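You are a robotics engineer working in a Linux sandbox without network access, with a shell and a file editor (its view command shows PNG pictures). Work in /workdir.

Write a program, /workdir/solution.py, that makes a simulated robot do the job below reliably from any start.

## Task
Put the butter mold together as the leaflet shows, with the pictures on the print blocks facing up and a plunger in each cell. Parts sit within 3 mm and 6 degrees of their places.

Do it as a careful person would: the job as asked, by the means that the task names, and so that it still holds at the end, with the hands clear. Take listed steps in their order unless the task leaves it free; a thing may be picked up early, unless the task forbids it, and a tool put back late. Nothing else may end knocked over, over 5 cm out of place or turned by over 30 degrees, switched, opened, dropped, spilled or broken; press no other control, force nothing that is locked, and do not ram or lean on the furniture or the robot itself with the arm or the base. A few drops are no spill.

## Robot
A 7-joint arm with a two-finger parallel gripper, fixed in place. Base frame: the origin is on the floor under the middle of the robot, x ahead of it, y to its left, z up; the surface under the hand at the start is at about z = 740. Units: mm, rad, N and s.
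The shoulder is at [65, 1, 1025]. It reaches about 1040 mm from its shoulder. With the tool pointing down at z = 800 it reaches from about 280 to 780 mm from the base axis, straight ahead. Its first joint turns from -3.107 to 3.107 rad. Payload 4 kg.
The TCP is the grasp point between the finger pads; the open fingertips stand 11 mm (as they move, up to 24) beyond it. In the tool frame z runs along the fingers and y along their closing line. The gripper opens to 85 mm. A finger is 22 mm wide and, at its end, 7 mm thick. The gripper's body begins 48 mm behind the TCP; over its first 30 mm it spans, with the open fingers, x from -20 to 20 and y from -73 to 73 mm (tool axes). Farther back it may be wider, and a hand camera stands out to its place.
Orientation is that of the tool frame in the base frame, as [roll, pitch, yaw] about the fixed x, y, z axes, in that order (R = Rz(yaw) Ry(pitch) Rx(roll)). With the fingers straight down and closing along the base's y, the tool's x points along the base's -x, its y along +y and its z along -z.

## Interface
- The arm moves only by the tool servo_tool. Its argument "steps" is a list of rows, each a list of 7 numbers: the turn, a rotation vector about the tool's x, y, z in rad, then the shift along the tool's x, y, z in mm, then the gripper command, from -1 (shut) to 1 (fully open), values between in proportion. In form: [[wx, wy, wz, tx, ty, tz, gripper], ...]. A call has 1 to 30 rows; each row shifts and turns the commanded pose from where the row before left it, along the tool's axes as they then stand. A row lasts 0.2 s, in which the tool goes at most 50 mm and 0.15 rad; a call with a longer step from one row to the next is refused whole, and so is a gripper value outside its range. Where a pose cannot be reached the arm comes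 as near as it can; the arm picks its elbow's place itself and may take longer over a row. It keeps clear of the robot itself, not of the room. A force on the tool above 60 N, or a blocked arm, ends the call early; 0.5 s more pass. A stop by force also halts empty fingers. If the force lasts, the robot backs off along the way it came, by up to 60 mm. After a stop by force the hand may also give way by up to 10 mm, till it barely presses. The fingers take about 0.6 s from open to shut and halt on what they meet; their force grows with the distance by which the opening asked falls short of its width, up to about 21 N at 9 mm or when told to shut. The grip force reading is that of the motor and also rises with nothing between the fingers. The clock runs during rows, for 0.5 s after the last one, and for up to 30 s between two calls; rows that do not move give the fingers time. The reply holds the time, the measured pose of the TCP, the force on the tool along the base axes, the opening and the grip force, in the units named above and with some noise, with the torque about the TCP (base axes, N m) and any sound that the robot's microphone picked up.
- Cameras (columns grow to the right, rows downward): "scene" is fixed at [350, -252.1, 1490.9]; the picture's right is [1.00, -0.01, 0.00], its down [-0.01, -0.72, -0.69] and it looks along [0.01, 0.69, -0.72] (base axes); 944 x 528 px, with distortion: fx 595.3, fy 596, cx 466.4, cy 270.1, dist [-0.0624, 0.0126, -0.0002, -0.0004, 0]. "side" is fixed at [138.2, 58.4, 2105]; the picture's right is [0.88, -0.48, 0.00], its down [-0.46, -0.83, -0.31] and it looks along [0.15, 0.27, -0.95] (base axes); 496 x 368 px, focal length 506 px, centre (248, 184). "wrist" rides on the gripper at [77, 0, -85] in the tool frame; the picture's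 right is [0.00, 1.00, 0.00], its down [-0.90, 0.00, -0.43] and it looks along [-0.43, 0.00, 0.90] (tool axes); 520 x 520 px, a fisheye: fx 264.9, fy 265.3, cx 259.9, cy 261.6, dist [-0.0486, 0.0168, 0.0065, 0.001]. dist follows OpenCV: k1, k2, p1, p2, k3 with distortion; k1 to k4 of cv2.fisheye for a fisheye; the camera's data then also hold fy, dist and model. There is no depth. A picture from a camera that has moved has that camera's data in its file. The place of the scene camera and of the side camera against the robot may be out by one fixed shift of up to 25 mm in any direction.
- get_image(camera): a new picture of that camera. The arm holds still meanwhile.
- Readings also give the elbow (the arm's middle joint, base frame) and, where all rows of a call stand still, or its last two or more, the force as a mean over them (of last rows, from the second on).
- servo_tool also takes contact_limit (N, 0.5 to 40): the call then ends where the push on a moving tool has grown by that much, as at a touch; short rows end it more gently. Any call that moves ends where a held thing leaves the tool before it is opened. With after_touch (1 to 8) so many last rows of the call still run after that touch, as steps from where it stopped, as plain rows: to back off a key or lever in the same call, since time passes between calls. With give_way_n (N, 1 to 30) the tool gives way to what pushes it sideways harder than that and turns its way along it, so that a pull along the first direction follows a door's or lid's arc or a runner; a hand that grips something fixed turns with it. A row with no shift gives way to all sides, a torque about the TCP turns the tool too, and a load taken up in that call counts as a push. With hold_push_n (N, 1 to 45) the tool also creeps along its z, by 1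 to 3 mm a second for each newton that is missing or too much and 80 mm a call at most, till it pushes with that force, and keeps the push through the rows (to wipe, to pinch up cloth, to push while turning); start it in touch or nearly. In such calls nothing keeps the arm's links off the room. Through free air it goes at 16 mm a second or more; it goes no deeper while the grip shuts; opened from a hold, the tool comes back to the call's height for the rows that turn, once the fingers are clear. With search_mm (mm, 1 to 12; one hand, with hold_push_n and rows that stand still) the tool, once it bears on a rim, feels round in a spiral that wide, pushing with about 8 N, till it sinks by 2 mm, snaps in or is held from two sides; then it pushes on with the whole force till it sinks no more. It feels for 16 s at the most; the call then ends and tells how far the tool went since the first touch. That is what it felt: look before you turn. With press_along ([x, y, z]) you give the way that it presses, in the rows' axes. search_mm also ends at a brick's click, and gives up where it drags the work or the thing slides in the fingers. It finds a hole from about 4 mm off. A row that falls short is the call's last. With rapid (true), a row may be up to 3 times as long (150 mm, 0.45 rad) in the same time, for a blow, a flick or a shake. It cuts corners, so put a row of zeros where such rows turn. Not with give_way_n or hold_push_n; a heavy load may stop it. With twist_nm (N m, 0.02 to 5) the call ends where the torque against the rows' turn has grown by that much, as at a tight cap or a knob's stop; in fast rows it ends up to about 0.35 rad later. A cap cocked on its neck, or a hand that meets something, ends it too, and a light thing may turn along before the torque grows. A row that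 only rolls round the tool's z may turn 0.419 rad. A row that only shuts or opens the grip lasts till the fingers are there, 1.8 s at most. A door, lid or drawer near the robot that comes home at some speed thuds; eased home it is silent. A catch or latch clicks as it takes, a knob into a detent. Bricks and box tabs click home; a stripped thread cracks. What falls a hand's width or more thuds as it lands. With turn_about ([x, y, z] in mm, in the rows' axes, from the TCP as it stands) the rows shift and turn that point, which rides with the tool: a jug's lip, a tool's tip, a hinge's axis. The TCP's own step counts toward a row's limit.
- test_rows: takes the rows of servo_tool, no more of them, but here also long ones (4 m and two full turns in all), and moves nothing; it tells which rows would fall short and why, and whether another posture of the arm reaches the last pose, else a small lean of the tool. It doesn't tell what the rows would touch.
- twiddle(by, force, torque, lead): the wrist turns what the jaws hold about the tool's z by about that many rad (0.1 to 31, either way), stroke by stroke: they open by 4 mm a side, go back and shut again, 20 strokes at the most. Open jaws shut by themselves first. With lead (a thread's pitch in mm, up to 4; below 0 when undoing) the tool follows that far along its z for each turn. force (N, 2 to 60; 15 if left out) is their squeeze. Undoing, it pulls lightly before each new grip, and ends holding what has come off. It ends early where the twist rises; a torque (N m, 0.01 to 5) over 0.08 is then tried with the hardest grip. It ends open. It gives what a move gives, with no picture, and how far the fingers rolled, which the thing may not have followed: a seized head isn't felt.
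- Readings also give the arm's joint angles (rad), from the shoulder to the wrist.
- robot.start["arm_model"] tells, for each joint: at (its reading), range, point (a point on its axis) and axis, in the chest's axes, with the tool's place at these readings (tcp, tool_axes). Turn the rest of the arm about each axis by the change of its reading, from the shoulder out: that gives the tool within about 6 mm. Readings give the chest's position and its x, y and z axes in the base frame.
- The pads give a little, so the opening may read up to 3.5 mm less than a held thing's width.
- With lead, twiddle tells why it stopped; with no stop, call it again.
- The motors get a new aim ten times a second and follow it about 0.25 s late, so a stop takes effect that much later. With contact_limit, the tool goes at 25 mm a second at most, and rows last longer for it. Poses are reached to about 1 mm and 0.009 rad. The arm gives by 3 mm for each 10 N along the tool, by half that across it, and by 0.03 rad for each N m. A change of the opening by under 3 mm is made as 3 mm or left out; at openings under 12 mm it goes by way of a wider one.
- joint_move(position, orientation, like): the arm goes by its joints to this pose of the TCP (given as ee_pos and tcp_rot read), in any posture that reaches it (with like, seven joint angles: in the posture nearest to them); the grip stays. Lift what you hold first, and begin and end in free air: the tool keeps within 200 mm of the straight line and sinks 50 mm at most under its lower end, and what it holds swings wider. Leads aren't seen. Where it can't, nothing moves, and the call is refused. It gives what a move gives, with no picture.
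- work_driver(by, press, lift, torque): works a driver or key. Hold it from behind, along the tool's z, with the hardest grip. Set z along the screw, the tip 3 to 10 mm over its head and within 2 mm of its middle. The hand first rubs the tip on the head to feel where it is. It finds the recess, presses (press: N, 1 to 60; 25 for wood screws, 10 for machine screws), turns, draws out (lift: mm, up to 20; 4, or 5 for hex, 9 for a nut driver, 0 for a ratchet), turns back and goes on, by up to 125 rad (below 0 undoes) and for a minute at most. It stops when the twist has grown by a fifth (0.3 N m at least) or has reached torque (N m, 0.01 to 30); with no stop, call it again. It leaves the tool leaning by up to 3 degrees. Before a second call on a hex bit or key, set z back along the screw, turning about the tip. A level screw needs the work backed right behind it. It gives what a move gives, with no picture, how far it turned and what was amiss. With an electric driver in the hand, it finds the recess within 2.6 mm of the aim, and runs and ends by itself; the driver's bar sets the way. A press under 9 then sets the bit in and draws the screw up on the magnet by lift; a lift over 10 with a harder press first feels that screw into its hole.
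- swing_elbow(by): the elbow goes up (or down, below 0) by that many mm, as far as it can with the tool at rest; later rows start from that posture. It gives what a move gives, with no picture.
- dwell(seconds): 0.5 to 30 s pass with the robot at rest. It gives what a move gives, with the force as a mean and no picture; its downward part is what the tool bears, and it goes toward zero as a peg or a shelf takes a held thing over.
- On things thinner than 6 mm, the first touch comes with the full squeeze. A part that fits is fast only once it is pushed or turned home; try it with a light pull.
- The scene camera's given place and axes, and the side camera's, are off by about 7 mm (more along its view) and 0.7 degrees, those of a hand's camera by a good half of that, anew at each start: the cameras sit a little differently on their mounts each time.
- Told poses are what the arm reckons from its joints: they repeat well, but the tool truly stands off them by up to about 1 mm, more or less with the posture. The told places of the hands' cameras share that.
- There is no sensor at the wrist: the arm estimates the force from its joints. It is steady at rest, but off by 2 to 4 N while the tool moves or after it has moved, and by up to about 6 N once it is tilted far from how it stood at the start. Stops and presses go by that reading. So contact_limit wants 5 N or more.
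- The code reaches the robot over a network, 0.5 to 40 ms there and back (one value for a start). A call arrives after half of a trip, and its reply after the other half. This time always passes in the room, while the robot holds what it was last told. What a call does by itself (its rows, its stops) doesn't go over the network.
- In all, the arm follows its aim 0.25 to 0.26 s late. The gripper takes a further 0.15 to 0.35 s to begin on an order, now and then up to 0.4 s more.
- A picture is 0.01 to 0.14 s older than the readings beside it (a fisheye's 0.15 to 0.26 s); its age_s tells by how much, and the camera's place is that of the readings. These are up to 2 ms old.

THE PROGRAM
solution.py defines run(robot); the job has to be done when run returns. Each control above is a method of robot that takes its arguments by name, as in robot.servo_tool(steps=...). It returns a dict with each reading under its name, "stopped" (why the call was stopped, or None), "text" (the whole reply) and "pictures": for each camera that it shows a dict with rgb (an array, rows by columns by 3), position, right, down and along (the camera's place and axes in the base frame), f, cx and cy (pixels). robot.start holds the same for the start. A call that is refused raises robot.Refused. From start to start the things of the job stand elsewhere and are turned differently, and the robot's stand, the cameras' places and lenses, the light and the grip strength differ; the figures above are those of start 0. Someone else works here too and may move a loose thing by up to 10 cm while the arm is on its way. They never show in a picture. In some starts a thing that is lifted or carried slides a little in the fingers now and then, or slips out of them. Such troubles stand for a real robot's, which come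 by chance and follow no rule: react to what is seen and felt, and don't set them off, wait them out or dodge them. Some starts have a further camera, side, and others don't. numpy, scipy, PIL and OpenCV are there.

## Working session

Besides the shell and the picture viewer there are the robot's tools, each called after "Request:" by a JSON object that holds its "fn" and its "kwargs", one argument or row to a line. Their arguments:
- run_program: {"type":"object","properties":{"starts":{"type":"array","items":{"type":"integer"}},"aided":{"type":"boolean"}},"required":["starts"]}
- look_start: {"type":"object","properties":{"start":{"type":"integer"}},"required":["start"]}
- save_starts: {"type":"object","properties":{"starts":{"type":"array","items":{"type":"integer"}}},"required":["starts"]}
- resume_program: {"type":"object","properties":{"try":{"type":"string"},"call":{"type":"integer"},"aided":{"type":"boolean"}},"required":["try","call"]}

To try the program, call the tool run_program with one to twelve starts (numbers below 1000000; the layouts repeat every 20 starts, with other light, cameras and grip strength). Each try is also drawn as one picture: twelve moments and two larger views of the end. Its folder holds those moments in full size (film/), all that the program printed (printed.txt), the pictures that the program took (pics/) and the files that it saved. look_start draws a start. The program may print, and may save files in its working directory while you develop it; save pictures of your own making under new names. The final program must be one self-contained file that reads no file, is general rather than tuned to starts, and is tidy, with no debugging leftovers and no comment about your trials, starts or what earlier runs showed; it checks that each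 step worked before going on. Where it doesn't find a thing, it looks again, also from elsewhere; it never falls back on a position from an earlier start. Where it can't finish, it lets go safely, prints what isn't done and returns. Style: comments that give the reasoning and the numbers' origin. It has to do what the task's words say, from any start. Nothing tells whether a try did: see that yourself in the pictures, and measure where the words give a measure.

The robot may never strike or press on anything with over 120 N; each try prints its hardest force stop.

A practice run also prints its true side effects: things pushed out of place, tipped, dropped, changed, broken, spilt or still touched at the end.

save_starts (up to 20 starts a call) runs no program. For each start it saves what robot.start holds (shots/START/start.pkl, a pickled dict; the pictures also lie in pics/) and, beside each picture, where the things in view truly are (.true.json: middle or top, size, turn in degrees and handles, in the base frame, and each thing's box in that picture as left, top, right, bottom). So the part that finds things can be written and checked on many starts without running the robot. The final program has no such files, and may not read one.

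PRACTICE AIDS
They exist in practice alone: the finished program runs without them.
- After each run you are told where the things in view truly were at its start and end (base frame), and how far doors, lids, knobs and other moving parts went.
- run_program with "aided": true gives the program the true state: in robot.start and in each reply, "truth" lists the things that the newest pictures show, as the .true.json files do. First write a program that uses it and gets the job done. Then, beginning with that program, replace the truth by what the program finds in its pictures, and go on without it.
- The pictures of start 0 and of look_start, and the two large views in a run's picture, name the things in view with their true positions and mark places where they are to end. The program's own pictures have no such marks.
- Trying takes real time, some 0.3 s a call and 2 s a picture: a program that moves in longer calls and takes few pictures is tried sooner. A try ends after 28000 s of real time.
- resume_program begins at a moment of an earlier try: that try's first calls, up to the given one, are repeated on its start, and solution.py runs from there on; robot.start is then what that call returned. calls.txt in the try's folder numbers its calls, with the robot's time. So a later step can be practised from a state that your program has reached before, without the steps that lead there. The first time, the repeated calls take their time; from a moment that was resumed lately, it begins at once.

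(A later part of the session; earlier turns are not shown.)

```bash
cd /workdir && ls && wc -l src/*.py && cat dev/build.sh && cat dev/footer.py && cat src/00_head.py src/10_geom.py
```

```text
__pycache__
bak
dev
pics
runs
shots
solution.py
src
start0
v
   10 src/00_head.py
   86 src/10_geom.py
  345 src/20_vision.py
   78 src/22_search.py
   45 src/23_calib.py
  165 src/25_parts.py
  137 src/30_arm.py
  202 src/40_bench.py
  187 src/50_plan.py
  409 src/60_job.py
 1664 total
#!/bin/sh
cd /workdir && cat src/*.py dev/footer.py > solution.py && python3 -m py_compile solution.py


# ======== development only: record every call
import pickle as _pk, time as _tm, traceback as _tb
_run = run
class _Rec:
    def __init__(s, r): s._r = r; s.start = r.start; s.Refused = r.Refused; s.log = [("start", {}, s._pack(r.start))]
    def _pack(s, o):
        o = dict(o)
        if o.get("pictures"):
            o["pictures"] = {c: {**p, "rgb": cv2.imencode(".png", p["rgb"])[1]} for c, p in o["pictures"].items()}
        return o
    def __getattr__(s, n):
        f = getattr(s._r, n)
        def g(**k):
            o = f(**k); s.log.append((n, k, s._pack(o))); return o
        return g
REC = None
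def run(robot):
    global REC
    REC = _Rec(robot); t = _tm.time(); c = _tm.process_time()
    np.set_printoptions(precision=1, suppress=True, linewidth=200)
    import contextlib
    try:
        with open("dbg.txt", "w") as f, contextlib.redirect_stdout(f): _run(REC)
    finally:
        print("".join(open("dbg.txt").readlines()[-2:]))
        _pk.dump(REC.log, open("log.pkl", "wb"))
        open("time.txt", "w").write("%.0f s real, %.0f s cpu\n" % (_tm.time() - t, _tm.process_time() - c))
import copy
import functools
import itertools

import cv2
import numpy as np
from scipy.optimize import least_squares
from scipy.spatial import cKDTree
from scipy.spatial.transform import Rotation
VERBOSE = False  #DBG


# ---------------------------------------------------------------- poses

UP = np.array([0, 0, 1.0])


def turn(rotvec):
    return cv2.Rodrigues(np.asarray(rotvec, float))[0]


def rotvec_of(R):
    return Rotation.from_matrix(R).as_rotvec()


def frame(p=(0, 0, 0), R=None):
    T = np.eye(4)
    T[:3, 3] = p
    if R is not None:
        T[:3, :3] = R
    return T


def flat(x, y, z, yaw=0.0):
    """The pose of a thing that stands level."""
    return frame((x, y, z), turn((0, 0, yaw)))


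def apply(T, points):
    return np.asarray(points, float) @ T[:3, :3].T + T[:3, 3]


def inverse(T):
    return frame(-T[:3, :3].T @ T[:3, 3], T[:3, :3].T)


def shifted(T, shift):
    """T moved along the axes of the frame that it is given in."""
    return frame(T[:3, 3] + shift, T[:3, :3])


def stepped(T, step):
    """T moved by step[:3] and turned by step[3:] in its own axes."""
    return T @ frame(step[:3], turn(step[3:]))


def parts_of(T):
    """T as a shift and a rotation vector."""
    return np.r_[T[:3, 3], rotvec_of(T[:3, :3])]


def yaw_of(T):
    return np.arctan2(T[1, 0], T[0, 0])


def tilt_of(T):
    return np.arccos(np.clip(T[2, 2], -1, 1))


def wrap(angle, period=2 * np.pi):
    return (angle + period / 2) % period - period / 2


def hand_pose(p, heading, lean=0.0):
    """Fingers down, the camera's side towards heading; lean swings the tips that way."""
    return frame(p, turn((0, 0, heading)) @ np.diag([1.0, -1, -1]) @ turn((0, lean, 0)))


def box(x0, x1, y0, y1, z0, z1):
    return [[min(x0, x1), min(y0, y1), z0], [max(x0, x1), max(y0, y1), z1]]


def box_distance(points, boxes):
    """Distance of each point from the nearest box, below zero inside it."""
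    gap = np.maximum(boxes[:, 0] - points[:, None], points[:, None] - boxes[:, 1])
    return (np.linalg.norm(np.maximum(gap, 0), axis=2) + np.minimum(gap.max(2), 0)).min(1)


def blocked(points, eye, boxes):
    """Which of the sight lines from the points to the eye pass through a box."""
    way = eye - points
    way[np.abs(way) < 1e-9] = 1e-9
    a = (boxes[:, 0] - points[:, None]) / way[:, None]
    b = (boxes[:, 1] - points[:, None]) / way[:, None]
    enter, leave = np.minimum(a, b).max(2), np.maximum(a, b).min(2)
    return ((leave > np.maximum(enter, 0)) & (enter < 1)).any(1)
```

```bash
cd /workdir && cat src/20_vision.py src/22_search.py
```

```text
# ---------------------------------------------------------------- shapes

class Shape:
    """A part as boxes and one upright round peg (radius, foot, top), with points on its edges.

    Its origin is the middle of its underside. rounding is the radius of its edges, and border is
    half the side of a square printed on its top.
    """

    def __init__(self, name, boxes, peg=None, spacing=2.5, rounding=0.0, border=None):
        self.name, self.peg, self.rounding, self.border = name, peg, rounding, border
        self.boxes = np.array(boxes, float)
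        self.solid = self.boxes
        if peg:
            r, foot, top = peg
            self.solid = np.concatenate([self.boxes, [box(-r, r, -r, r, foot, top)]])
        self.height = self.solid[:, 1, 2].max()
        self.half = self.solid[:, 1, :2].max(0)
        found = [self.edge_points(b, axis, a, c, spacing)
                 for b in self.boxes for axis in range(3) for a in (0, 1) for c in (0, 1)]
        self.points, self.along, self.outward = (np.concatenate(x) for x in zip(*found))
        self.bounds = np.array([[self.solid[:, 0].min(0), self.solid[:, 1].max(0)]])
        self.skin = np.vstack([self.outline(np.array(eye))[0][::2] for eye in ((999, 0, 0), (0, 999, 0))]
                              if peg else [self.points[::2]])

    def edge_points(self, b, axis, side1, side2, spacing):
        """Points on one edge of a box, where it is an outer edge of the whole part too."""
        u, v = (axis + 1) % 3, (axis + 2) % 3
        length = b[1, axis] - b[0, axis]
        count = max(1, int((length - 2) / spacing), min(int(length / 1.5), 6 * (spacing <= 2)))
        points = np.zeros((count, 3))
        points[:, axis] = b[0, axis] + 1 + (np.arange(count) + 0.5) * (length - 2) / count
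        points[:, u], points[:, v] = b[side1, u], b[side2, v]
        du, dv = np.eye(3)[u] * (2 * side1 - 1), np.eye(3)[v] * (2 * side2 - 1)
        for probe in (du + dv, du - dv, dv - du):
            points = points[box_distance(points + 0.1 * probe, self.boxes) > 0]
        return points, np.tile(np.eye(3)[axis], (len(points), 1)), np.tile(du + dv, (len(points), 1))

    def outline(self, eye):
        """Points, directions and outward sides of all edges, the peg's as seen from eye."""
        if not self.peg:
            return self.points, self.along, self.outward
        r, foot, top = self.peg
        towards = np.arctan2(eye[1], eye[0])
        aside = np.arccos(min(r / max(np.hypot(eye[0], eye[1]), 1e-6), 1))
        levels = np.arange(foot + 2, top - 2, 2.5)
        rim = towards + np.linspace(aside + 0.2, 2 * np.pi - aside - 0.2, 9)
        angles = np.concatenate([np.repeat([towards - aside, towards + aside], len(levels)), rim])
        radial = np.stack([np.cos(angles), np.sin(angles), 0 * angles], 1)
        on_rim = (np.arange(len(angles)) >= 2 * len(levels))[:, None]
        points = r * radial + np.outer(np.concatenate([levels, levels, np.full(len(rim), top)]), (0, 0, 1))
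        along = np.where(on_rim, np.cross((0, 0, 1), radial), (0, 0, 1))
        return (np.vstack([self.points, points]), np.vstack([self.along, along]),
                np.vstack([self.outward, radial + on_rim * (0, 0, 1)]))

    def rounded(self, points, along, outward, eye):
        """Where rounded edges show: at the outline where only one of their faces is seen, else midway."""
        corner = (outward ** 2).sum(1, keepdims=True) > 1.5
        side = np.cross(along, eye - points)
        side *= np.sign((side * outward).sum(1, keepdims=True)) / (np.linalg.norm(side, axis=1, keepdims=True) + 1e-9)
        normal = np.where((side * outward).sum(1, keepdims=True) > 1, side, outward / np.sqrt(2))
        return points + corner * self.rounding * (normal - outward)

    def print_lines(self):
        """Points and directions of the printed square, short of its round corners."""
        quarters = [turn((0, 0, k * np.pi / 2)) for k in range(4)]
        side = [(self.border, y, self.height) for y in np.linspace(3 - self.border, self.border - 3, 16)]
        return np.vstack([side @ R.T for R in quarters]), np.repeat([R[:, 1] for R in quarters], len(side), axis=0)

    def cover(self):
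        """Boxes that hide what lies behind them; the peg as a cross that stays inside its outline."""
        if not self.peg:
            return self.boxes
        r, foot, top = self.peg
        return np.concatenate([self.boxes, [box(-a * r, a * r, -b * r, b * r, foot, top - 0.5)
                                            for a, b in ((0.92, 0.38), (0.7, 0.7), (0.38, 0.92))]])


class Thing:
    """A shape at a pose."""

    def __init__(self, shape, T):
        self.shape, self.T = shape, T

    def gap(self, other, far=25.0):
        """The distance between the two things, up to far; below zero where they overlap."""
        least = far
        for a, b in ((self, other), (other, self)):
            relative = inverse(b.T) @ a.T
            low, high = a.shape.bounds[0]
            middle, half = apply(relative, (low + high) / 2), np.abs(relative[:3, :3]) @ (high - low) / 2
            if box_distance(middle[None], b.shape.bounds + [-half, half])[0] > far:
                return far
            points = apply(relative, a.shape.skin)
            points = points[box_distance(points, b.shape.bounds) < far]
            if len(points):
                least = min(least, box_distance(points, b.shape.solid).min())
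        return least


def fingertip(width):
    """How far the tips stand beyond the TCP: they swing on 57 mm links, from 11 mm open to 24 shut."""
    return 11 + 0.955 * (np.sqrt(57.15 ** 2 - (width / 2 - 4.9) ** 2) - 43.0)


def hand_boxes(width):
    """The hand at this opening in the tool frame, as measured in pictures. The first four are the fingers."""
    tip, w = fingertip(width), width / 2
    boxes = [box(-11, 11, s * w, s * (w + 7), tip - 40, tip) for s in (-1, 1)]
    boxes += [box(-9, 9, s * (w + 7), s * (w + 13), tip - 40, tip - 4) for s in (-1, 1)]
    boxes += [box(-20, 20, s * w, s * (w + 15), tip - 55, tip - 39) for s in (-1, 1)]
    boxes += [box(-14, 14, s * w, s * (w + 31), tip - 62, tip - 41) for s in (-1, 1)]
    boxes += [box(-20, 20, s * 0.7 * w, s * (w + 10), -100, tip - 55) for s in (-1, 1)]
    knuckles = max(w + 31, 66)
    return np.array(boxes + [
        box(-20, 20, -20, 20, -100, -48),
        box(-14, 14, -knuckles, knuckles, -110, -55), box(-55, 42, -42, 42, -310, -78),
        box(42, 103, -17, 17, -125, -76), box(30, 78, -48, 48, -170, -130)], float)


@functools.lru_cache(None)
def hand_shape(width):
    return Shape("hand", hand_boxes(width))


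# ---------------------------------------------------------------- pictures

class View:
    """One picture with its camera's pose; for the wrist camera also the hand's pose and opening."""

    def __init__(self, picture, camera, tool=None, width=None):
        self.rgb, self.camera, self.tool, self.width = picture["rgb"], camera, tool, width
        self.focal = np.array([picture["f"], picture.get("fy", picture["f"])])
        self.centre = np.array([picture["cx"], picture["cy"]])
        self.dist = picture.get("dist", np.zeros(5))
        self.fisheye = picture.get("model") == "fisheye"
        self.smooth = cv2.GaussianBlur(self.rgb.astype(np.float32), (0, 0), 0.7)
        self.layers = [self.smooth]

    def shared_with(self, other):
        """A view with only the edges that both pictures have: those of the hand and of what it holds."""
        both = copy.copy(self)
        both.layers = self.layers + other.layers
        return both

    @property
    def eye(self):
        return self.camera[:3, 3]

    def project(self, points):
        c = (points - self.eye) @ self.camera[:3, :3]
        r, k = np.hypot(c[..., 0], c[..., 1]) + 1e-9, self.dist
        angle = np.arctan2(r, c[..., 2])
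        if self.fisheye:
            a2 = np.minimum(angle, 1.3) ** 2
            radius = angle * (1 + a2 * (k[0] + a2 * (k[1] + a2 * (k[2] + a2 * k[3]))))
        else:
            t = np.tan(np.minimum(angle, 1.2))
            radius = t * (1 + k[0] * t ** 2 + k[1] * t ** 4)
        return self.centre + self.focal * c[..., :2] * (radius / r)[..., None]

    def inside(self, pixels, margin=6):
        size = np.array(self.rgb.shape[1::-1])
        ok = ((pixels > margin) & (pixels < size - 1 - margin)).all(-1)
        if self.fisheye:
            # The fisheye's image circle has a radius of some 280 px.
            ok &= np.linalg.norm(pixels - self.centre, axis=-1) < 278 - margin
        return ok

    def sample(self, pixels, image=None):
        pixels = pixels.astype(np.float32)
        image = self.smooth if image is None else image
        return cv2.remap(image, pixels[..., 0], pixels[..., 1], cv2.INTER_LINEAR, borderMode=cv2.BORDER_REPLICATE)

    def shows(self, points, others=(), slack=1.0):
        """Which points are in the picture and hidden neither by the hand nor by the other things."""
        ok = self.inside(self.project(points))
        covers = [(thing.T, thing.shape.cover()) for thing in others]
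        if self.tool is not None:
            covers.append((self.tool, hand_boxes(self.width)[:-2]))
        for T, boxes in covers:
            back = inverse(T)
            ok[ok] = ~blocked(apply(back, points[ok]), apply(back, self.eye), boxes + [[-slack], [slack]])
        return ok


class Edges:
    """The edges of a shape that one view shows, and the picture's contrast across each."""

    STEP = 0.5

    def __init__(self, shape, T, view, others, reach):
        eye = apply(inverse(T), view.eye)
        points, along, outward = shape.outline(eye)
        printed = np.zeros(len(points), bool)
        if shape.border and eye[2] - shape.height > 0.5 * np.linalg.norm(eye) and np.linalg.norm(eye) < 0.8 * view.focal[0]:
            # From close by, the printed square is crisper than the rounded edges next to it, and takes their place.
            lower = points[:, 2] < shape.height - 0.5
            lines, ways = shape.print_lines()
            points, along = np.vstack([points[lower], lines]), np.vstack([along[lower], ways])
            outward = np.vstack([outward[lower], np.tile((0, 0, 1), (len(lines), 1))])
            printed = np.arange(len(points)) >= lower.sum()
        seen = ~blocked(points + 0.05 * outward, eye, shape.cover())
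        seen[seen] = view.shows(apply(T, points[seen]), others)
        points, along, printed = shape.rounded(points, along, outward, eye)[seen], along[seen], printed[seen]
        pixels = view.project(apply(T, points))
        tangent = view.project(apply(T, points + along)) - pixels
        scale = np.linalg.norm(tangent, axis=1)
        keep = scale > 0.2
        self.view, self.points, self.pixels = view, points[keep], pixels[keep]
        tangent = tangent[keep] / scale[keep, None]
        self.normal = tangent[:, ::-1] * (-1, 1)
        self.offsets = np.arange(-reach, reach + 0.01, self.STEP)
        self.contrast = np.zeros((len(self.points), len(self.offsets)), np.float32)
        self.crowded = np.zeros(len(self.points), bool)
        if not len(self.points):
            return
        across = np.arange(-reach - self.STEP, reach + self.STEP + 0.01, self.STEP)
        lines = self.pixels[:, None] + across[None, :, None] * self.normal[:, None]
        self.contrast += 1
        for layer in view.layers:
            colours = sum(view.sample(lines + side * tangent[:, None], layer) for side in (-1.2, 0, 1.2)) / 3
            steps = np.linalg.norm(colours[:, 2:] - colours[:, :-2], axis=2) / np.sqrt(3)
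            # A printed line is a dip in brightness, not a step.
            dips = 8 * np.maximum(cv2.blur(np.diff(colours.mean(2), 2, axis=1), (3, 1)), 0)
            self.contrast *= np.where(printed[keep, None], dips, steps) ** (1 / len(view.layers))
        # Two edges under 3.5 px apart blur into each other, so neither shows its true place.
        i, j = cKDTree(self.pixels).query_pairs(4.5, output_type="ndarray").T
        offside = np.linalg.norm(np.cross(self.points[j] - self.points[i], along[keep][i]), axis=1)
        close = ((np.abs(((self.pixels[j] - self.pixels[i]) * self.normal[i]).sum(1)) < 3.5) & (offside > 1.5)
                 & (np.abs((tangent[i] * tangent[j]).sum(1)) > 0.9))
        self.crowded[i[close]] = self.crowded[j[close]] = True

    def moves(self, T, camera_step=None):
        """How far each edge moves across itself in the picture if the part stands at T."""
        points = apply(T, self.points)
        if camera_step is not None:
            camera = self.view.camera
            points = apply(camera @ inverse(stepped(camera, camera_step)), points)
        return ((self.view.project(points) - self.pixels) * self.normal).sum(1)

    def slopes(self, T, pivot=np.eye(4)):
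        return np.stack([self.moves(stepped(T @ pivot, step) @ inverse(pivot)) for step in np.eye(6) * 1e-3], 1) / 1e-3

    def peaks(self, spread):
        """The offset of the likeliest picture edge for each model edge, and its contrast."""
        c = self.contrast
        summit = (c[:, 1:-1] >= c[:, :-2]) & (c[:, 1:-1] > c[:, 2:])
        score = summit * np.sqrt(c[:, 1:-1]) * np.exp(-0.5 * (self.offsets[1:-1] / spread) ** 2)
        best, rows = score.argmax(1) + 1, np.arange(len(c))
        left, middle, right = c[rows, best - 1], c[rows, best], c[rows, best + 1]
        fine = 0.5 * (left - right) / np.minimum(left - 2 * middle + right, -1e-6)
        return self.offsets[best] + self.STEP * np.clip(fine, -1, 1), middle * (score.max(1, initial=0) > 0)

    def weights(self, spread):
        offset, contrast = self.peaks(spread)
        weight = contrast ** 2 / (contrast ** 2 + 16) / (1 + (offset / (0.4 * spread)) ** 2) ** 2
        return offset, weight * np.where(self.crowded, 0.1, 1)


def snap(shape, T, views, others, ranges, pivot=np.eye(4)):
    """The pose whose edges meet the most contrast, within the ranges along and about the axes of pivot."""
    ranges = np.asarray(ranges, float)
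    travels = ranges * np.repeat([1, max(*shape.half, shape.height / 2)], 3)
    reach = min(45, int(1.5 * travels.max() * max(v.focal[0] / np.linalg.norm(v.eye - T[:3, 3]) for v in views)) + 6)
    # Trials lie 0.7 mm apart, or as much wider as keeps their number under 30000.
    for spacing in 0.7 * 1.15 ** np.arange(30):
        counts = 2 * np.ceil(travels / spacing).astype(int) + 1
        if counts.prod() < 30000:
            break
    trials = np.array(list(itertools.product(*(np.linspace(-r, r, n) for r, n in zip(ranges, counts)))))
    # Of two poses that look alike, the nearer one wins.
    scores = -2 * ((trials / (ranges + 1e-9)) ** 2).sum(1)
    for view in views:
        edges = Edges(shape, T, view, others, reach)
        some = np.arange(0, len(edges.points), len(edges.points) // 200 + 1)
        if len(some):
            contrast = np.sqrt(cv2.GaussianBlur(edges.contrast[some], (7, 1), 1.5))
            index = (trials @ edges.slopes(T, pivot)[some].T + reach) / Edges.STEP
            index = np.clip(np.rint(index).astype(int), 0, contrast.shape[1] - 1)
            scores += (contrast - contrast.mean(1, keepdims=True))[np.arange(len(some)), index].sum(1)
    return stepped(T @ pivot, trials[scores.argmax()]) @ inverse(pivot)


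def level_ranges(shape, shift):
    """Ranges for snap within which a standing thing's ends move by shift."""
    return shift, shift, 0, 0, 0, shift / shape.half.max()


def fit(shape, T, views, others, doubt, prior=None, pivot=np.eye(4), spreads=(2.5, 1.5, 1.0, 0.8)):
    """Lays the shape's edges onto those in the views.

    doubt says how far the pose may be from the prior, along and about the axes of pivot, a frame
    that rides with the shape. Returns the pose and the agreement there.
    """
    prior = T if prior is None else prior
    stiffness = np.diag(1 / np.asarray(doubt, float) ** 2)
    for spread in spreads:
        away = inverse(prior @ pivot) @ T @ pivot
        H, g = stiffness.copy(), -stiffness @ parts_of(away)
        for view in views:
            edges = Edges(shape, T, view, others, int(2.5 * spread) + 1)
            if len(edges.points):
                offset, weight = edges.weights(spread)
                J = edges.slopes(T, pivot)
                # Neighbouring points err alike, so each counts as good to a whole pixel only.
                H += J.T @ (J * weight[:, None])
                g += J.T @ (offset * weight)
        T = stepped(T @ pivot, np.linalg.solve(H, g)) @ inverse(pivot)
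    return T, agreement(shape, T, views, others)


def support(shape, T, views, others):
    """How many points on the shape's visible edges lie on an edge in the pictures, and how many there are."""
    hits = total = 0
    for view in views:
        edges = Edges(shape, T, view, others, 3)
        if len(edges.points):
            offset, contrast = edges.peaks(1.5)
            clear = ~edges.crowded
            hits += ((np.abs(offset) < 1.0) & (contrast > 2.5))[clear].sum()
            total += clear.sum()
    return hits, total


def agreement(shape, T, views, others):
    hits, total = support(shape, T, views, others)
    return hits / max(total, 25)


def advantage(shape, T, rival, view, others):
    """How many more edge points the view bears out for T than for rival.

    Only points count that the two poses put over 2 px apart: gloss and shade shift an edge by up to a pixel.
    """
    total = 0
    for sign, a, b in ((1, T, rival), (-1, rival, T)):
        edges = Edges(shape, a, view, others, 30)
        if len(edges.points):
            moves = edges.moves(b)
            here, there = ((edges.contrast * (np.abs(edges.offsets - at[:, None]) < 0.6)).max(1) for at in (0 * moves, moves))
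            total += sign * ((here - there) / (here + there + 3))[np.abs(moves) > 2].sum()
    return total / 2


# ---------------------------------------------------------------- searching

# A colour is told by three logarithms, taken against the table's colour so that exposure and
# colour cast drop out: green, red over green, green over blue. These are the ranges of each stuff.
STUFFS = {
    "table": ((-0.6, 0.15), (-0.07, 0.07), (-0.09, 0.09)),
    "marble": ((0.12, 2.0), (-0.06, 0.06), (-0.06, 0.08)),
    "paper": ((-0.08, 0.3), (0.035, 0.10), (0.08, 0.20)),
    "light wood": ((-0.65, 0.4), (0.10, 0.33), (0.30, 0.70)),
    "dark wood": ((-1.80, -0.6), (0.19, 0.41), (0.14, 0.48)),
    "red tray": ((-1.80, -0.5), (0.50, 1.20), (-0.10, 0.30)),
    "green tray": ((-1.60, -0.3), (-0.60, -0.12), (0.10, 0.50)),
}


def likeness(colours, stuff, table_colour):
    """From 1 for colours inside the stuff's ranges to 0 for those well outside."""
    r, g, b = np.moveaxis(np.log(np.maximum(colours, 4) / table_colour), -1, 0)
    like = 1
    for value, (low, high), fade in zip((g, r - g, g - b), STUFFS[stuff], (0.15, 0.05, 0.07)):
        like = like * np.clip(1 + np.minimum(value - low, high - value) / fade, 0, 1)
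    return like


def edge_field(image, faint):
    """Edges as complex numbers: twice their direction, and a size that levels off at 1 above faint."""
    slope = cv2.Sobel(image, cv2.CV_32F, 1, 0) / 8 + 1j * cv2.Sobel(image, cv2.CV_32F, 0, 1) / 8
    field = (np.atleast_3d(slope) ** 2).mean(2)
    return field / (np.abs(field) + faint ** 2)


class Map:
    """The views laid out flat at one height and averaged. Only what lies at that height stays sharp."""

    def __init__(self, views, centre, half, step, stuff, table_colour):
        self.step = step
        count = 4 * int(half / step / 2)
        line = (np.arange(count) - count // 2) * step
        self.points = np.dstack([*np.meshgrid(line, line), np.zeros((count, count))]) + centre
        self.edges, self.like, self.weight = 0, 0, 0
        for view in views:
            coarse = self.points[2::4, 2::4].reshape(-1, 3)
            # Near and steep sights count most: they are sharper, and less is hidden in them.
            way = view.eye - coarse
            weight = view.shows(coarse) * (300 * way[:, 2] / (way ** 2).sum(1)) ** 3
            weight = cv2.erode(weight.reshape(count // 4, -1).astype(np.float32), np.ones((3, 3)))
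            weight = cv2.resize(weight, (count, count))
            colours = view.sample(view.project(self.points))
            self.edges = self.edges + weight * edge_field(colours, 1.5 * step)
            self.like = self.like + weight * likeness(colours, stuff, table_colour)
            self.weight = self.weight + weight
        self.edges, self.like = self.edges / (self.weight + 0.01), self.like / (self.weight + 0.01)

    def matches(self, shape, level, yaws, most):
        """The poses at which the shape's cut at this level best fits the map's edges and colour."""
        count = int((np.hypot(*shape.half) + 10) / self.step)
        line = np.arange(-count, count + 1) * self.step
        grid = np.dstack([*np.meshgrid(line, line), np.full((len(line), len(line)), level - 0.5)]).reshape(-1, 3)
        cut = shape.boxes[(shape.boxes[:, 0, 2] < level - 0.5) & (shape.boxes[:, 1, 2] > level - 0.5)]
        cut = cut + [[-0.01, -0.01, -99], [0.01, 0.01, 99]]
        best, best_yaw = np.full(self.like.shape, -1.0), np.zeros(self.like.shape)
        for yaw in yaws:
            gap = box_distance(grid @ turn((0, 0, yaw)), cut).reshape(len(line), -1).astype(np.float32)
            inside = cv2.GaussianBlur((gap < 0.1).astype(np.float32), (0, 0), 0.8)
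            ring = ((gap > 2) & (gap < 9)).astype(np.float32)
            colour = cv2.filter2D(self.like.astype(np.float32), -1, inside / inside.sum() - 0.6 * ring / ring.sum())
            back = np.exp(-2j * yaw)
            outline = (edge_field(inside, 0.2) * back).real.astype(np.float32)
            edges = cv2.filter2D((self.edges * back).real.astype(np.float32), -1, outline / np.abs(outline).sum())
            score = np.sqrt(np.maximum(colour, 0) * np.maximum(edges, 0))
            best_yaw[score > best] = yaw
            best = np.maximum(best, score)
        rows, columns = np.nonzero((best == cv2.dilate(best, np.ones((9, 9)))) & (best > 0.15))
        order = np.argsort(-best[rows, columns])[:most]
        return [(best[i, j], flat(*(self.points[i, j] - (0, 0, level)), best_yaw[i, j]))
                for i, j in zip(rows[order], columns[order])]
```

```bash
cd /workdir && cat src/23_calib.py src/25_parts.py
```

```text
# ---------------------------------------------------------------- the wrist camera's mount

# The mount as the task gives it; the true one is off by some 4 mm and 0.007 rad at each start.
MOUNT = frame((76.7, 0, -84.5), turn((-0.349, -0.3485, 1.5425)))
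MOUNT_DOUBT = np.array([4, 4, 4, 0.007, 0.007, 0.007])


def calibrate(shape, T, views):
    """The camera's mount and the pose of a level thing, from views of it with the hand at various turns."""
    corners = np.array(list(itertools.product(*shape.boxes[0].T)))

    def poses(x):
        for view in views:
            view.camera = view.tool @ stepped(MOUNT, x[4:])
        return stepped(T, (*x[:3], 0, 0, x[3]))

    def misses(x, seen):
        points = apply(poses(x), corners)
        return np.concatenate([trust * (view.project(points) - pixels).ravel() for view, pixels, trust in seen]
                              + [x[4:] / MOUNT_DOUBT])

    # Each view is first fitted by itself, so that no edge is taken for its neighbour.
    x = np.zeros(10)
    for shift in (14, 8, 4):
        seen = []
        for view in views:
            own = snap(shape, poses(x), [view], (), (shift, shift, 0, 0, 0, shift / 350))
            own, agreed = fit(shape, own, [view], (), (6, 6, 8, 0.015, 0.015, 0.02), spreads=(4, 3, 2, 1.5, 1))
            seen.append((view, view.project(apply(own, corners)), agreed ** 6))
        x = least_squares(misses, x, loss="soft_l1", x_scale=np.r_[4, 4, 4, 0.01, MOUNT_DOUBT], args=(seen,)).x
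    for spread in (2.5, 1.5, 1.0, 0.8):
        H = np.diag(np.r_[np.full(4, 1e-6), MOUNT_DOUBT ** -2.0])
        g, pose = -H @ x, poses(x)
        for view in views:
            edges = Edges(shape, pose, view, (), int(2.5 * spread) + 1)
            if len(edges.points):
                offset, weight = edges.weights(spread)
                J = np.column_stack([edges.slopes(pose)[:, [0, 1, 2, 5]]]
                                    + [edges.moves(pose, step) / 1e-3 for step in np.eye(6) * 1e-3])
                H += J.T @ (J * weight[:, None])
                g += J.T @ (offset * weight)
        x = x + np.linalg.solve(H, g)
    return stepped(MOUNT, x[4:]), poses(x)


# ---------------------------------------------------------------- the parts
# Sizes were measured by laying the edges onto close pictures from several sides.

BOTH = (-1, 1)
PITCH = 54.0
GROOVES = PITCH * np.arange(-2, 3)
CELLS = PITCH * (np.arange(4) - 1.5)

BASE = Shape("base", [box(-158, 158, -58, 58, 0, 14), box(-146.6, 146.6, -21.4, 21.4, 14, 19.1)]
             + [box(-158, 158, s * 34.6, s * 58, 14, 24) for s in BOTH]
             + [box(s * 146.6, s * 158, -34.6, 34.6, 14, 24) for s in BOTH]
             + [box(s * 103.1, s * 146.6, -21.4, 21.4, 19.1, 24) for s in BOTH]
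             + [box(x - 4.8, x + 4.8, -21.4, 21.4, 19.1, 24) for x in GROOVES[1:-1]], spacing=4)
BOARD = Shape("board", [box(-123.3, 123.3, -6.05, 1.1, 0, 62.2)]
              + [box(x - 21.7, x + 21.7, 1.1, 6.05, 0, 62.2) for x in CELLS]
              + [box(s * 113.2, s * 123.3, 1.1, 6.05, 0, 62.2) for s in BOTH]
              + [box(s * 123.3, s * 138.2, -6.05, 6.05, 0, 56.1) for s in BOTH]
              + [box(s * 138.2, s * 145.9, -6.05, 6.05, 0, 62.2) for s in BOTH], spacing=3, rounding=0.85)
DIVIDER = Shape("divider", [box(-5.05, 5.05, -26.4, 26.4, 0, 66.3)], spacing=2, rounding=2.3)
BLOCK = Shape("block", [box(-21.1, 21.1, -21.1, 21.1, 0, 20)], rounding=1.0, border=18.35)
CLAMP = Shape("clamp", [box(-7, 7, -43.5, 43.5, 22.5, 34.2)] + [box(-7, 7, s * 34.5, s * 43.5, 0, 22.5) for s in BOTH],
              peg=(6.85, 34.2, 53.3), spacing=2, rounding=1.0)
PLUNGER = Shape("plunger", [box(-20.8, 20.8, -20.8, 20.8, 0, 13.7)], peg=(7.93, 13.7, 71), rounding=0.6)

# The leaflet is a stiff sheet that leans back by 0.52 rad; its lower edge is what the search looks for.
SHEET = Shape("leaflet", [box(-212, 212, 0, 1, 0, 308)], spacing=8)
SHEET_FOOT = Shape("leaflet", [box(-212, 212, 0, 30, 0, 1)], spacing=50)
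SHEET_ROOM = Shape("leaflet", [box(-217, 217, -6, 150, -4, 318)], spacing=4)
SHEET_LEAN = 0.52
TABLE = Shape("table", [box(-2000, 2000, -2000, 2000, -50, 0)], spacing=1000)
TRAY_FLOOR = 4.0


def tray_shape(length, width):
    x, y = length / 2 + 1, width / 2 + 1
    return Shape("tray", [box(-x, x, -y, y, 0, TRAY_FLOOR)] + [box(-x, x, s * y, s * (y - 8), 0, 12) for s in BOTH]
                 + [box(s * x, s * (x - 8), -y, y, 0, 12) for s in BOTH], spacing=4)


# The strips on the green tray between which boards and dividers stand.
BOARD_HOLDER = Shape("holder", [box(a * 88, a * 112, b * 7, b * 11.3, 0, 12) for a in BOTH for b in BOTH], spacing=4)
DIVIDER_HOLDER = Shape("holder", [box(s * 6, s * 10.3, -20, 20, 0, 12) for s in BOTH], spacing=4)

LEANS = (0, 0.15, 0.3, 0.45, 0.6, -0.15, -0.3)
QUARTERS = np.pi / 2 * np.arange(4)
ALL_ROUND = np.pi / 8 * np.arange(16)


class Grip:
    """One way to hold a part, in the part's frame.

    tool is the hand's pose; pads is a frame amid the held faces, with y along the closing line
    and z along the peg if that is what is held; cost is 0 for a firm hold and 1 for none.
    """

    def __init__(self, shape, tool, pads, width, on_peg, cost=0.0):
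        self.shape, self.tool, self.pads, self.width, self.on_peg, self.cost = shape, tool, pads, width, on_peg, cost

    def drawn_back(self, T):
        """The hand's pose straight behind its hold of the part at T, with the fingertips 28 mm clear of it."""
        tool, points, tip = T @ self.tool, apply(T, self.shape.skin), fingertip(self.width)
        behind = tip - apply(inverse(tool), points)[:, 2].min()
        above = points[:, 2].max() - apply(tool, [(x, 0, tip) for x in (-11, 11)])[:, 2].min()
        return tool @ frame((0, 0, -28 - min(behind, above / max(-tool[2, 2], 0.1))))

    def keeps(self, width):
        """Whether this opening shows a hold. It reads up to 3.5 mm low, and a block held by its corners may turn square."""
        return 0.65 * self.width < width < self.width + 2.5

    def fits(self):
        """Whether the hand gets there and shuts without touching the rest of the part."""
        part = Thing(self.shape, np.eye(4))
        return all(Thing(hand_shape(int(self.width + room)), self.tool @ frame((0, 0, -back))).gap(part) > 0.8
                   for room, back in ((3, 0), (12, 0), (12, 15)))


def sides(corners):
    """The handles on a box: for each pair of sides that the fingers span, its frame, half sizes and width."""
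    low, high = np.array(corners, float)
    axes = (np.eye(3), turn((0, 0, np.pi / 2)), turn((np.pi / 2, 0, 0)))
    sizes = [np.abs(R.T @ (high - low)) for R in axes]
    return [(frame((low + high) / 2, R), size[::2] / 2, size[1], False) for R, size in zip(axes, sizes) if size[1] < 70]


def ridges(radius, foot, top, heading=0.0):
    """The handles on a peg or on two opposite upright edges. The pads touch along a line, which counts as 8 mm wide."""
    return [(flat(0, 0, (foot + top) / 2, heading + quarter), np.array([4, (top - foot) / 2]), 2 * radius, True)
            for quarter in QUARTERS[:2]]


class Kind:
    """How a kind of part is found, held and put in.

    stuff, level: the colour and height of the face that is searched for; period: the turn after
    which the part looks the same; width: what the fingers close on; tips: the fingertips' height
    over the part's underside; headings: the turns of the hand against the part that give a hold;
    seats: the part's places on the base; entry: how far above its seat it can first touch the mold;
    snag: the least height at which it can catch; handles: where else it can be held in need.
    """

    def __init__(self, shape, stuff, level, period, width, tips, headings, seats, entry, snag, handles):
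        self.shape, self.name, self.stuff, self.level, self.period = shape, shape.name, stuff, level, period
        self.seats, self.entry, self.snag, self.handles = seats, entry, snag, handles
        self.turns = [flat(0, 0, 0, yaw) for yaw in np.arange(0, 6.28, period)]
        self.grips = []
        depth = (shape.height - tips) / 2
        for heading, lean in itertools.product(headings, LEANS):
            # The pads meet the part halfway up the held stretch. A lean dips one corner of the 22 mm wide fingers.
            pads = flat(0, 0, tips + depth * np.cos(lean) + 11 * abs(np.sin(lean)), heading)
            tool = hand_pose(pads[:3, 3], heading, lean) @ frame((0, 0, depth - fingertip(width)))
            self.grips.append(Grip(shape, tool, pads, width, bool(shape.peg)))
            self.grips[-1].fits = True

    def spare_grips(self):
        """Holds from any side, for parts that lie fallen or far off. Each has at least 80 mm2 of pad on the part."""
        grips = []
        pad = np.array([(x, 0, z) for x in np.arange(-10, 11, 2) for z in np.arange(-29, 0, 2)])
        for (face, half, width, on_peg), heading, lean in itertools.product(
                self.handles, QUARTERS[::2], np.pi / 12 * np.arange(24)):
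            hand = hand_pose((0, 0, 0), heading, lean)
            for aside, depth in itertools.product((0, -8, 8), range(-27, 16, 3)):
                points = apply(hand, pad + (aside, 0, depth))
                points = points[(np.abs(points[:, ::2]) < half).all(1)]
                if 4 * len(points) >= 80:
                    tool = face @ hand @ frame((aside, 0, depth - fingertip(width)))
                    cost = max(1 - 4 * len(points) / 400, 0) + 0.005 * np.linalg.norm(points.mean(0))
                    grips.append(Grip(self.shape, tool, face @ frame(points.mean(0)), width, on_peg, cost))
        return grips


# The leaflet's steps 2 to 6, in its order. The fingertips end 3 mm over the base (blocks), over the
# dividers (plungers) and just over the clamp's bar.
BLOCKS = Kind(BLOCK, "light wood", level=20, period=np.pi / 2, width=42, tips=7.5, headings=QUARTERS,
              seats=[flat(x, 0, 19.1) for x in CELLS], entry=5, snag=4,
              handles=sides(BLOCK.boxes[0]) + ridges(29.8, 0, 20, np.pi / 4))
BOARDS = Kind(BOARD, "light wood", level=62, period=2 * np.pi, width=12, tips=34, headings=QUARTERS[::2],
              seats=[flat(0, -28, 14), flat(0, 28, 14, np.pi)], entry=25, snag=4.5,
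              handles=sides(box(-45, 45, -6.05, 6.05, 0, 62.2)))
DIVIDERS = Kind(DIVIDER, "dark wood", level=66, period=np.pi, width=10, tips=42, headings=QUARTERS[1::2],
                seats=[flat(x, 0, 24) for x in GROOVES], entry=52, snag=15, handles=sides(DIVIDER.boxes[0]))
CLAMPS = Kind(CLAMP, "dark wood", level=34, period=np.pi, width=14, tips=35.5, headings=ALL_ROUND,
              seats=[flat(s * 130.75, 0, 47.6) for s in BOTH], entry=28, snag=4,
              handles=ridges(*CLAMP.peg) + [handle for b in CLAMP.boxes for handle in sides(b)])
PLUNGERS = Kind(PLUNGER, "light wood", level=13.5, period=np.pi / 2, width=16, tips=53.5, headings=ALL_ROUND,
                seats=[flat(x, 0, 39.1) for x in CELLS], entry=51, snag=15,
                handles=ridges(*PLUNGER.peg) + sides(PLUNGER.boxes[0]))
STEPS = (BLOCKS, BOARDS, DIVIDERS, CLAMPS, PLUNGERS)


class Part(Thing):
    """A loose part, or with seat (an index into its kind's seats) one that is in the mold."""

    def __init__(self, kind, T):
        super().__init__(kind.shape, T)
        self.kind, self.seat, self.checked = kind, None, False
        # Grips that were tried in vain where it now lies.
        self.failed = []

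    @property
    def level(self):
        return tilt_of(self.T) < 1e-6
```

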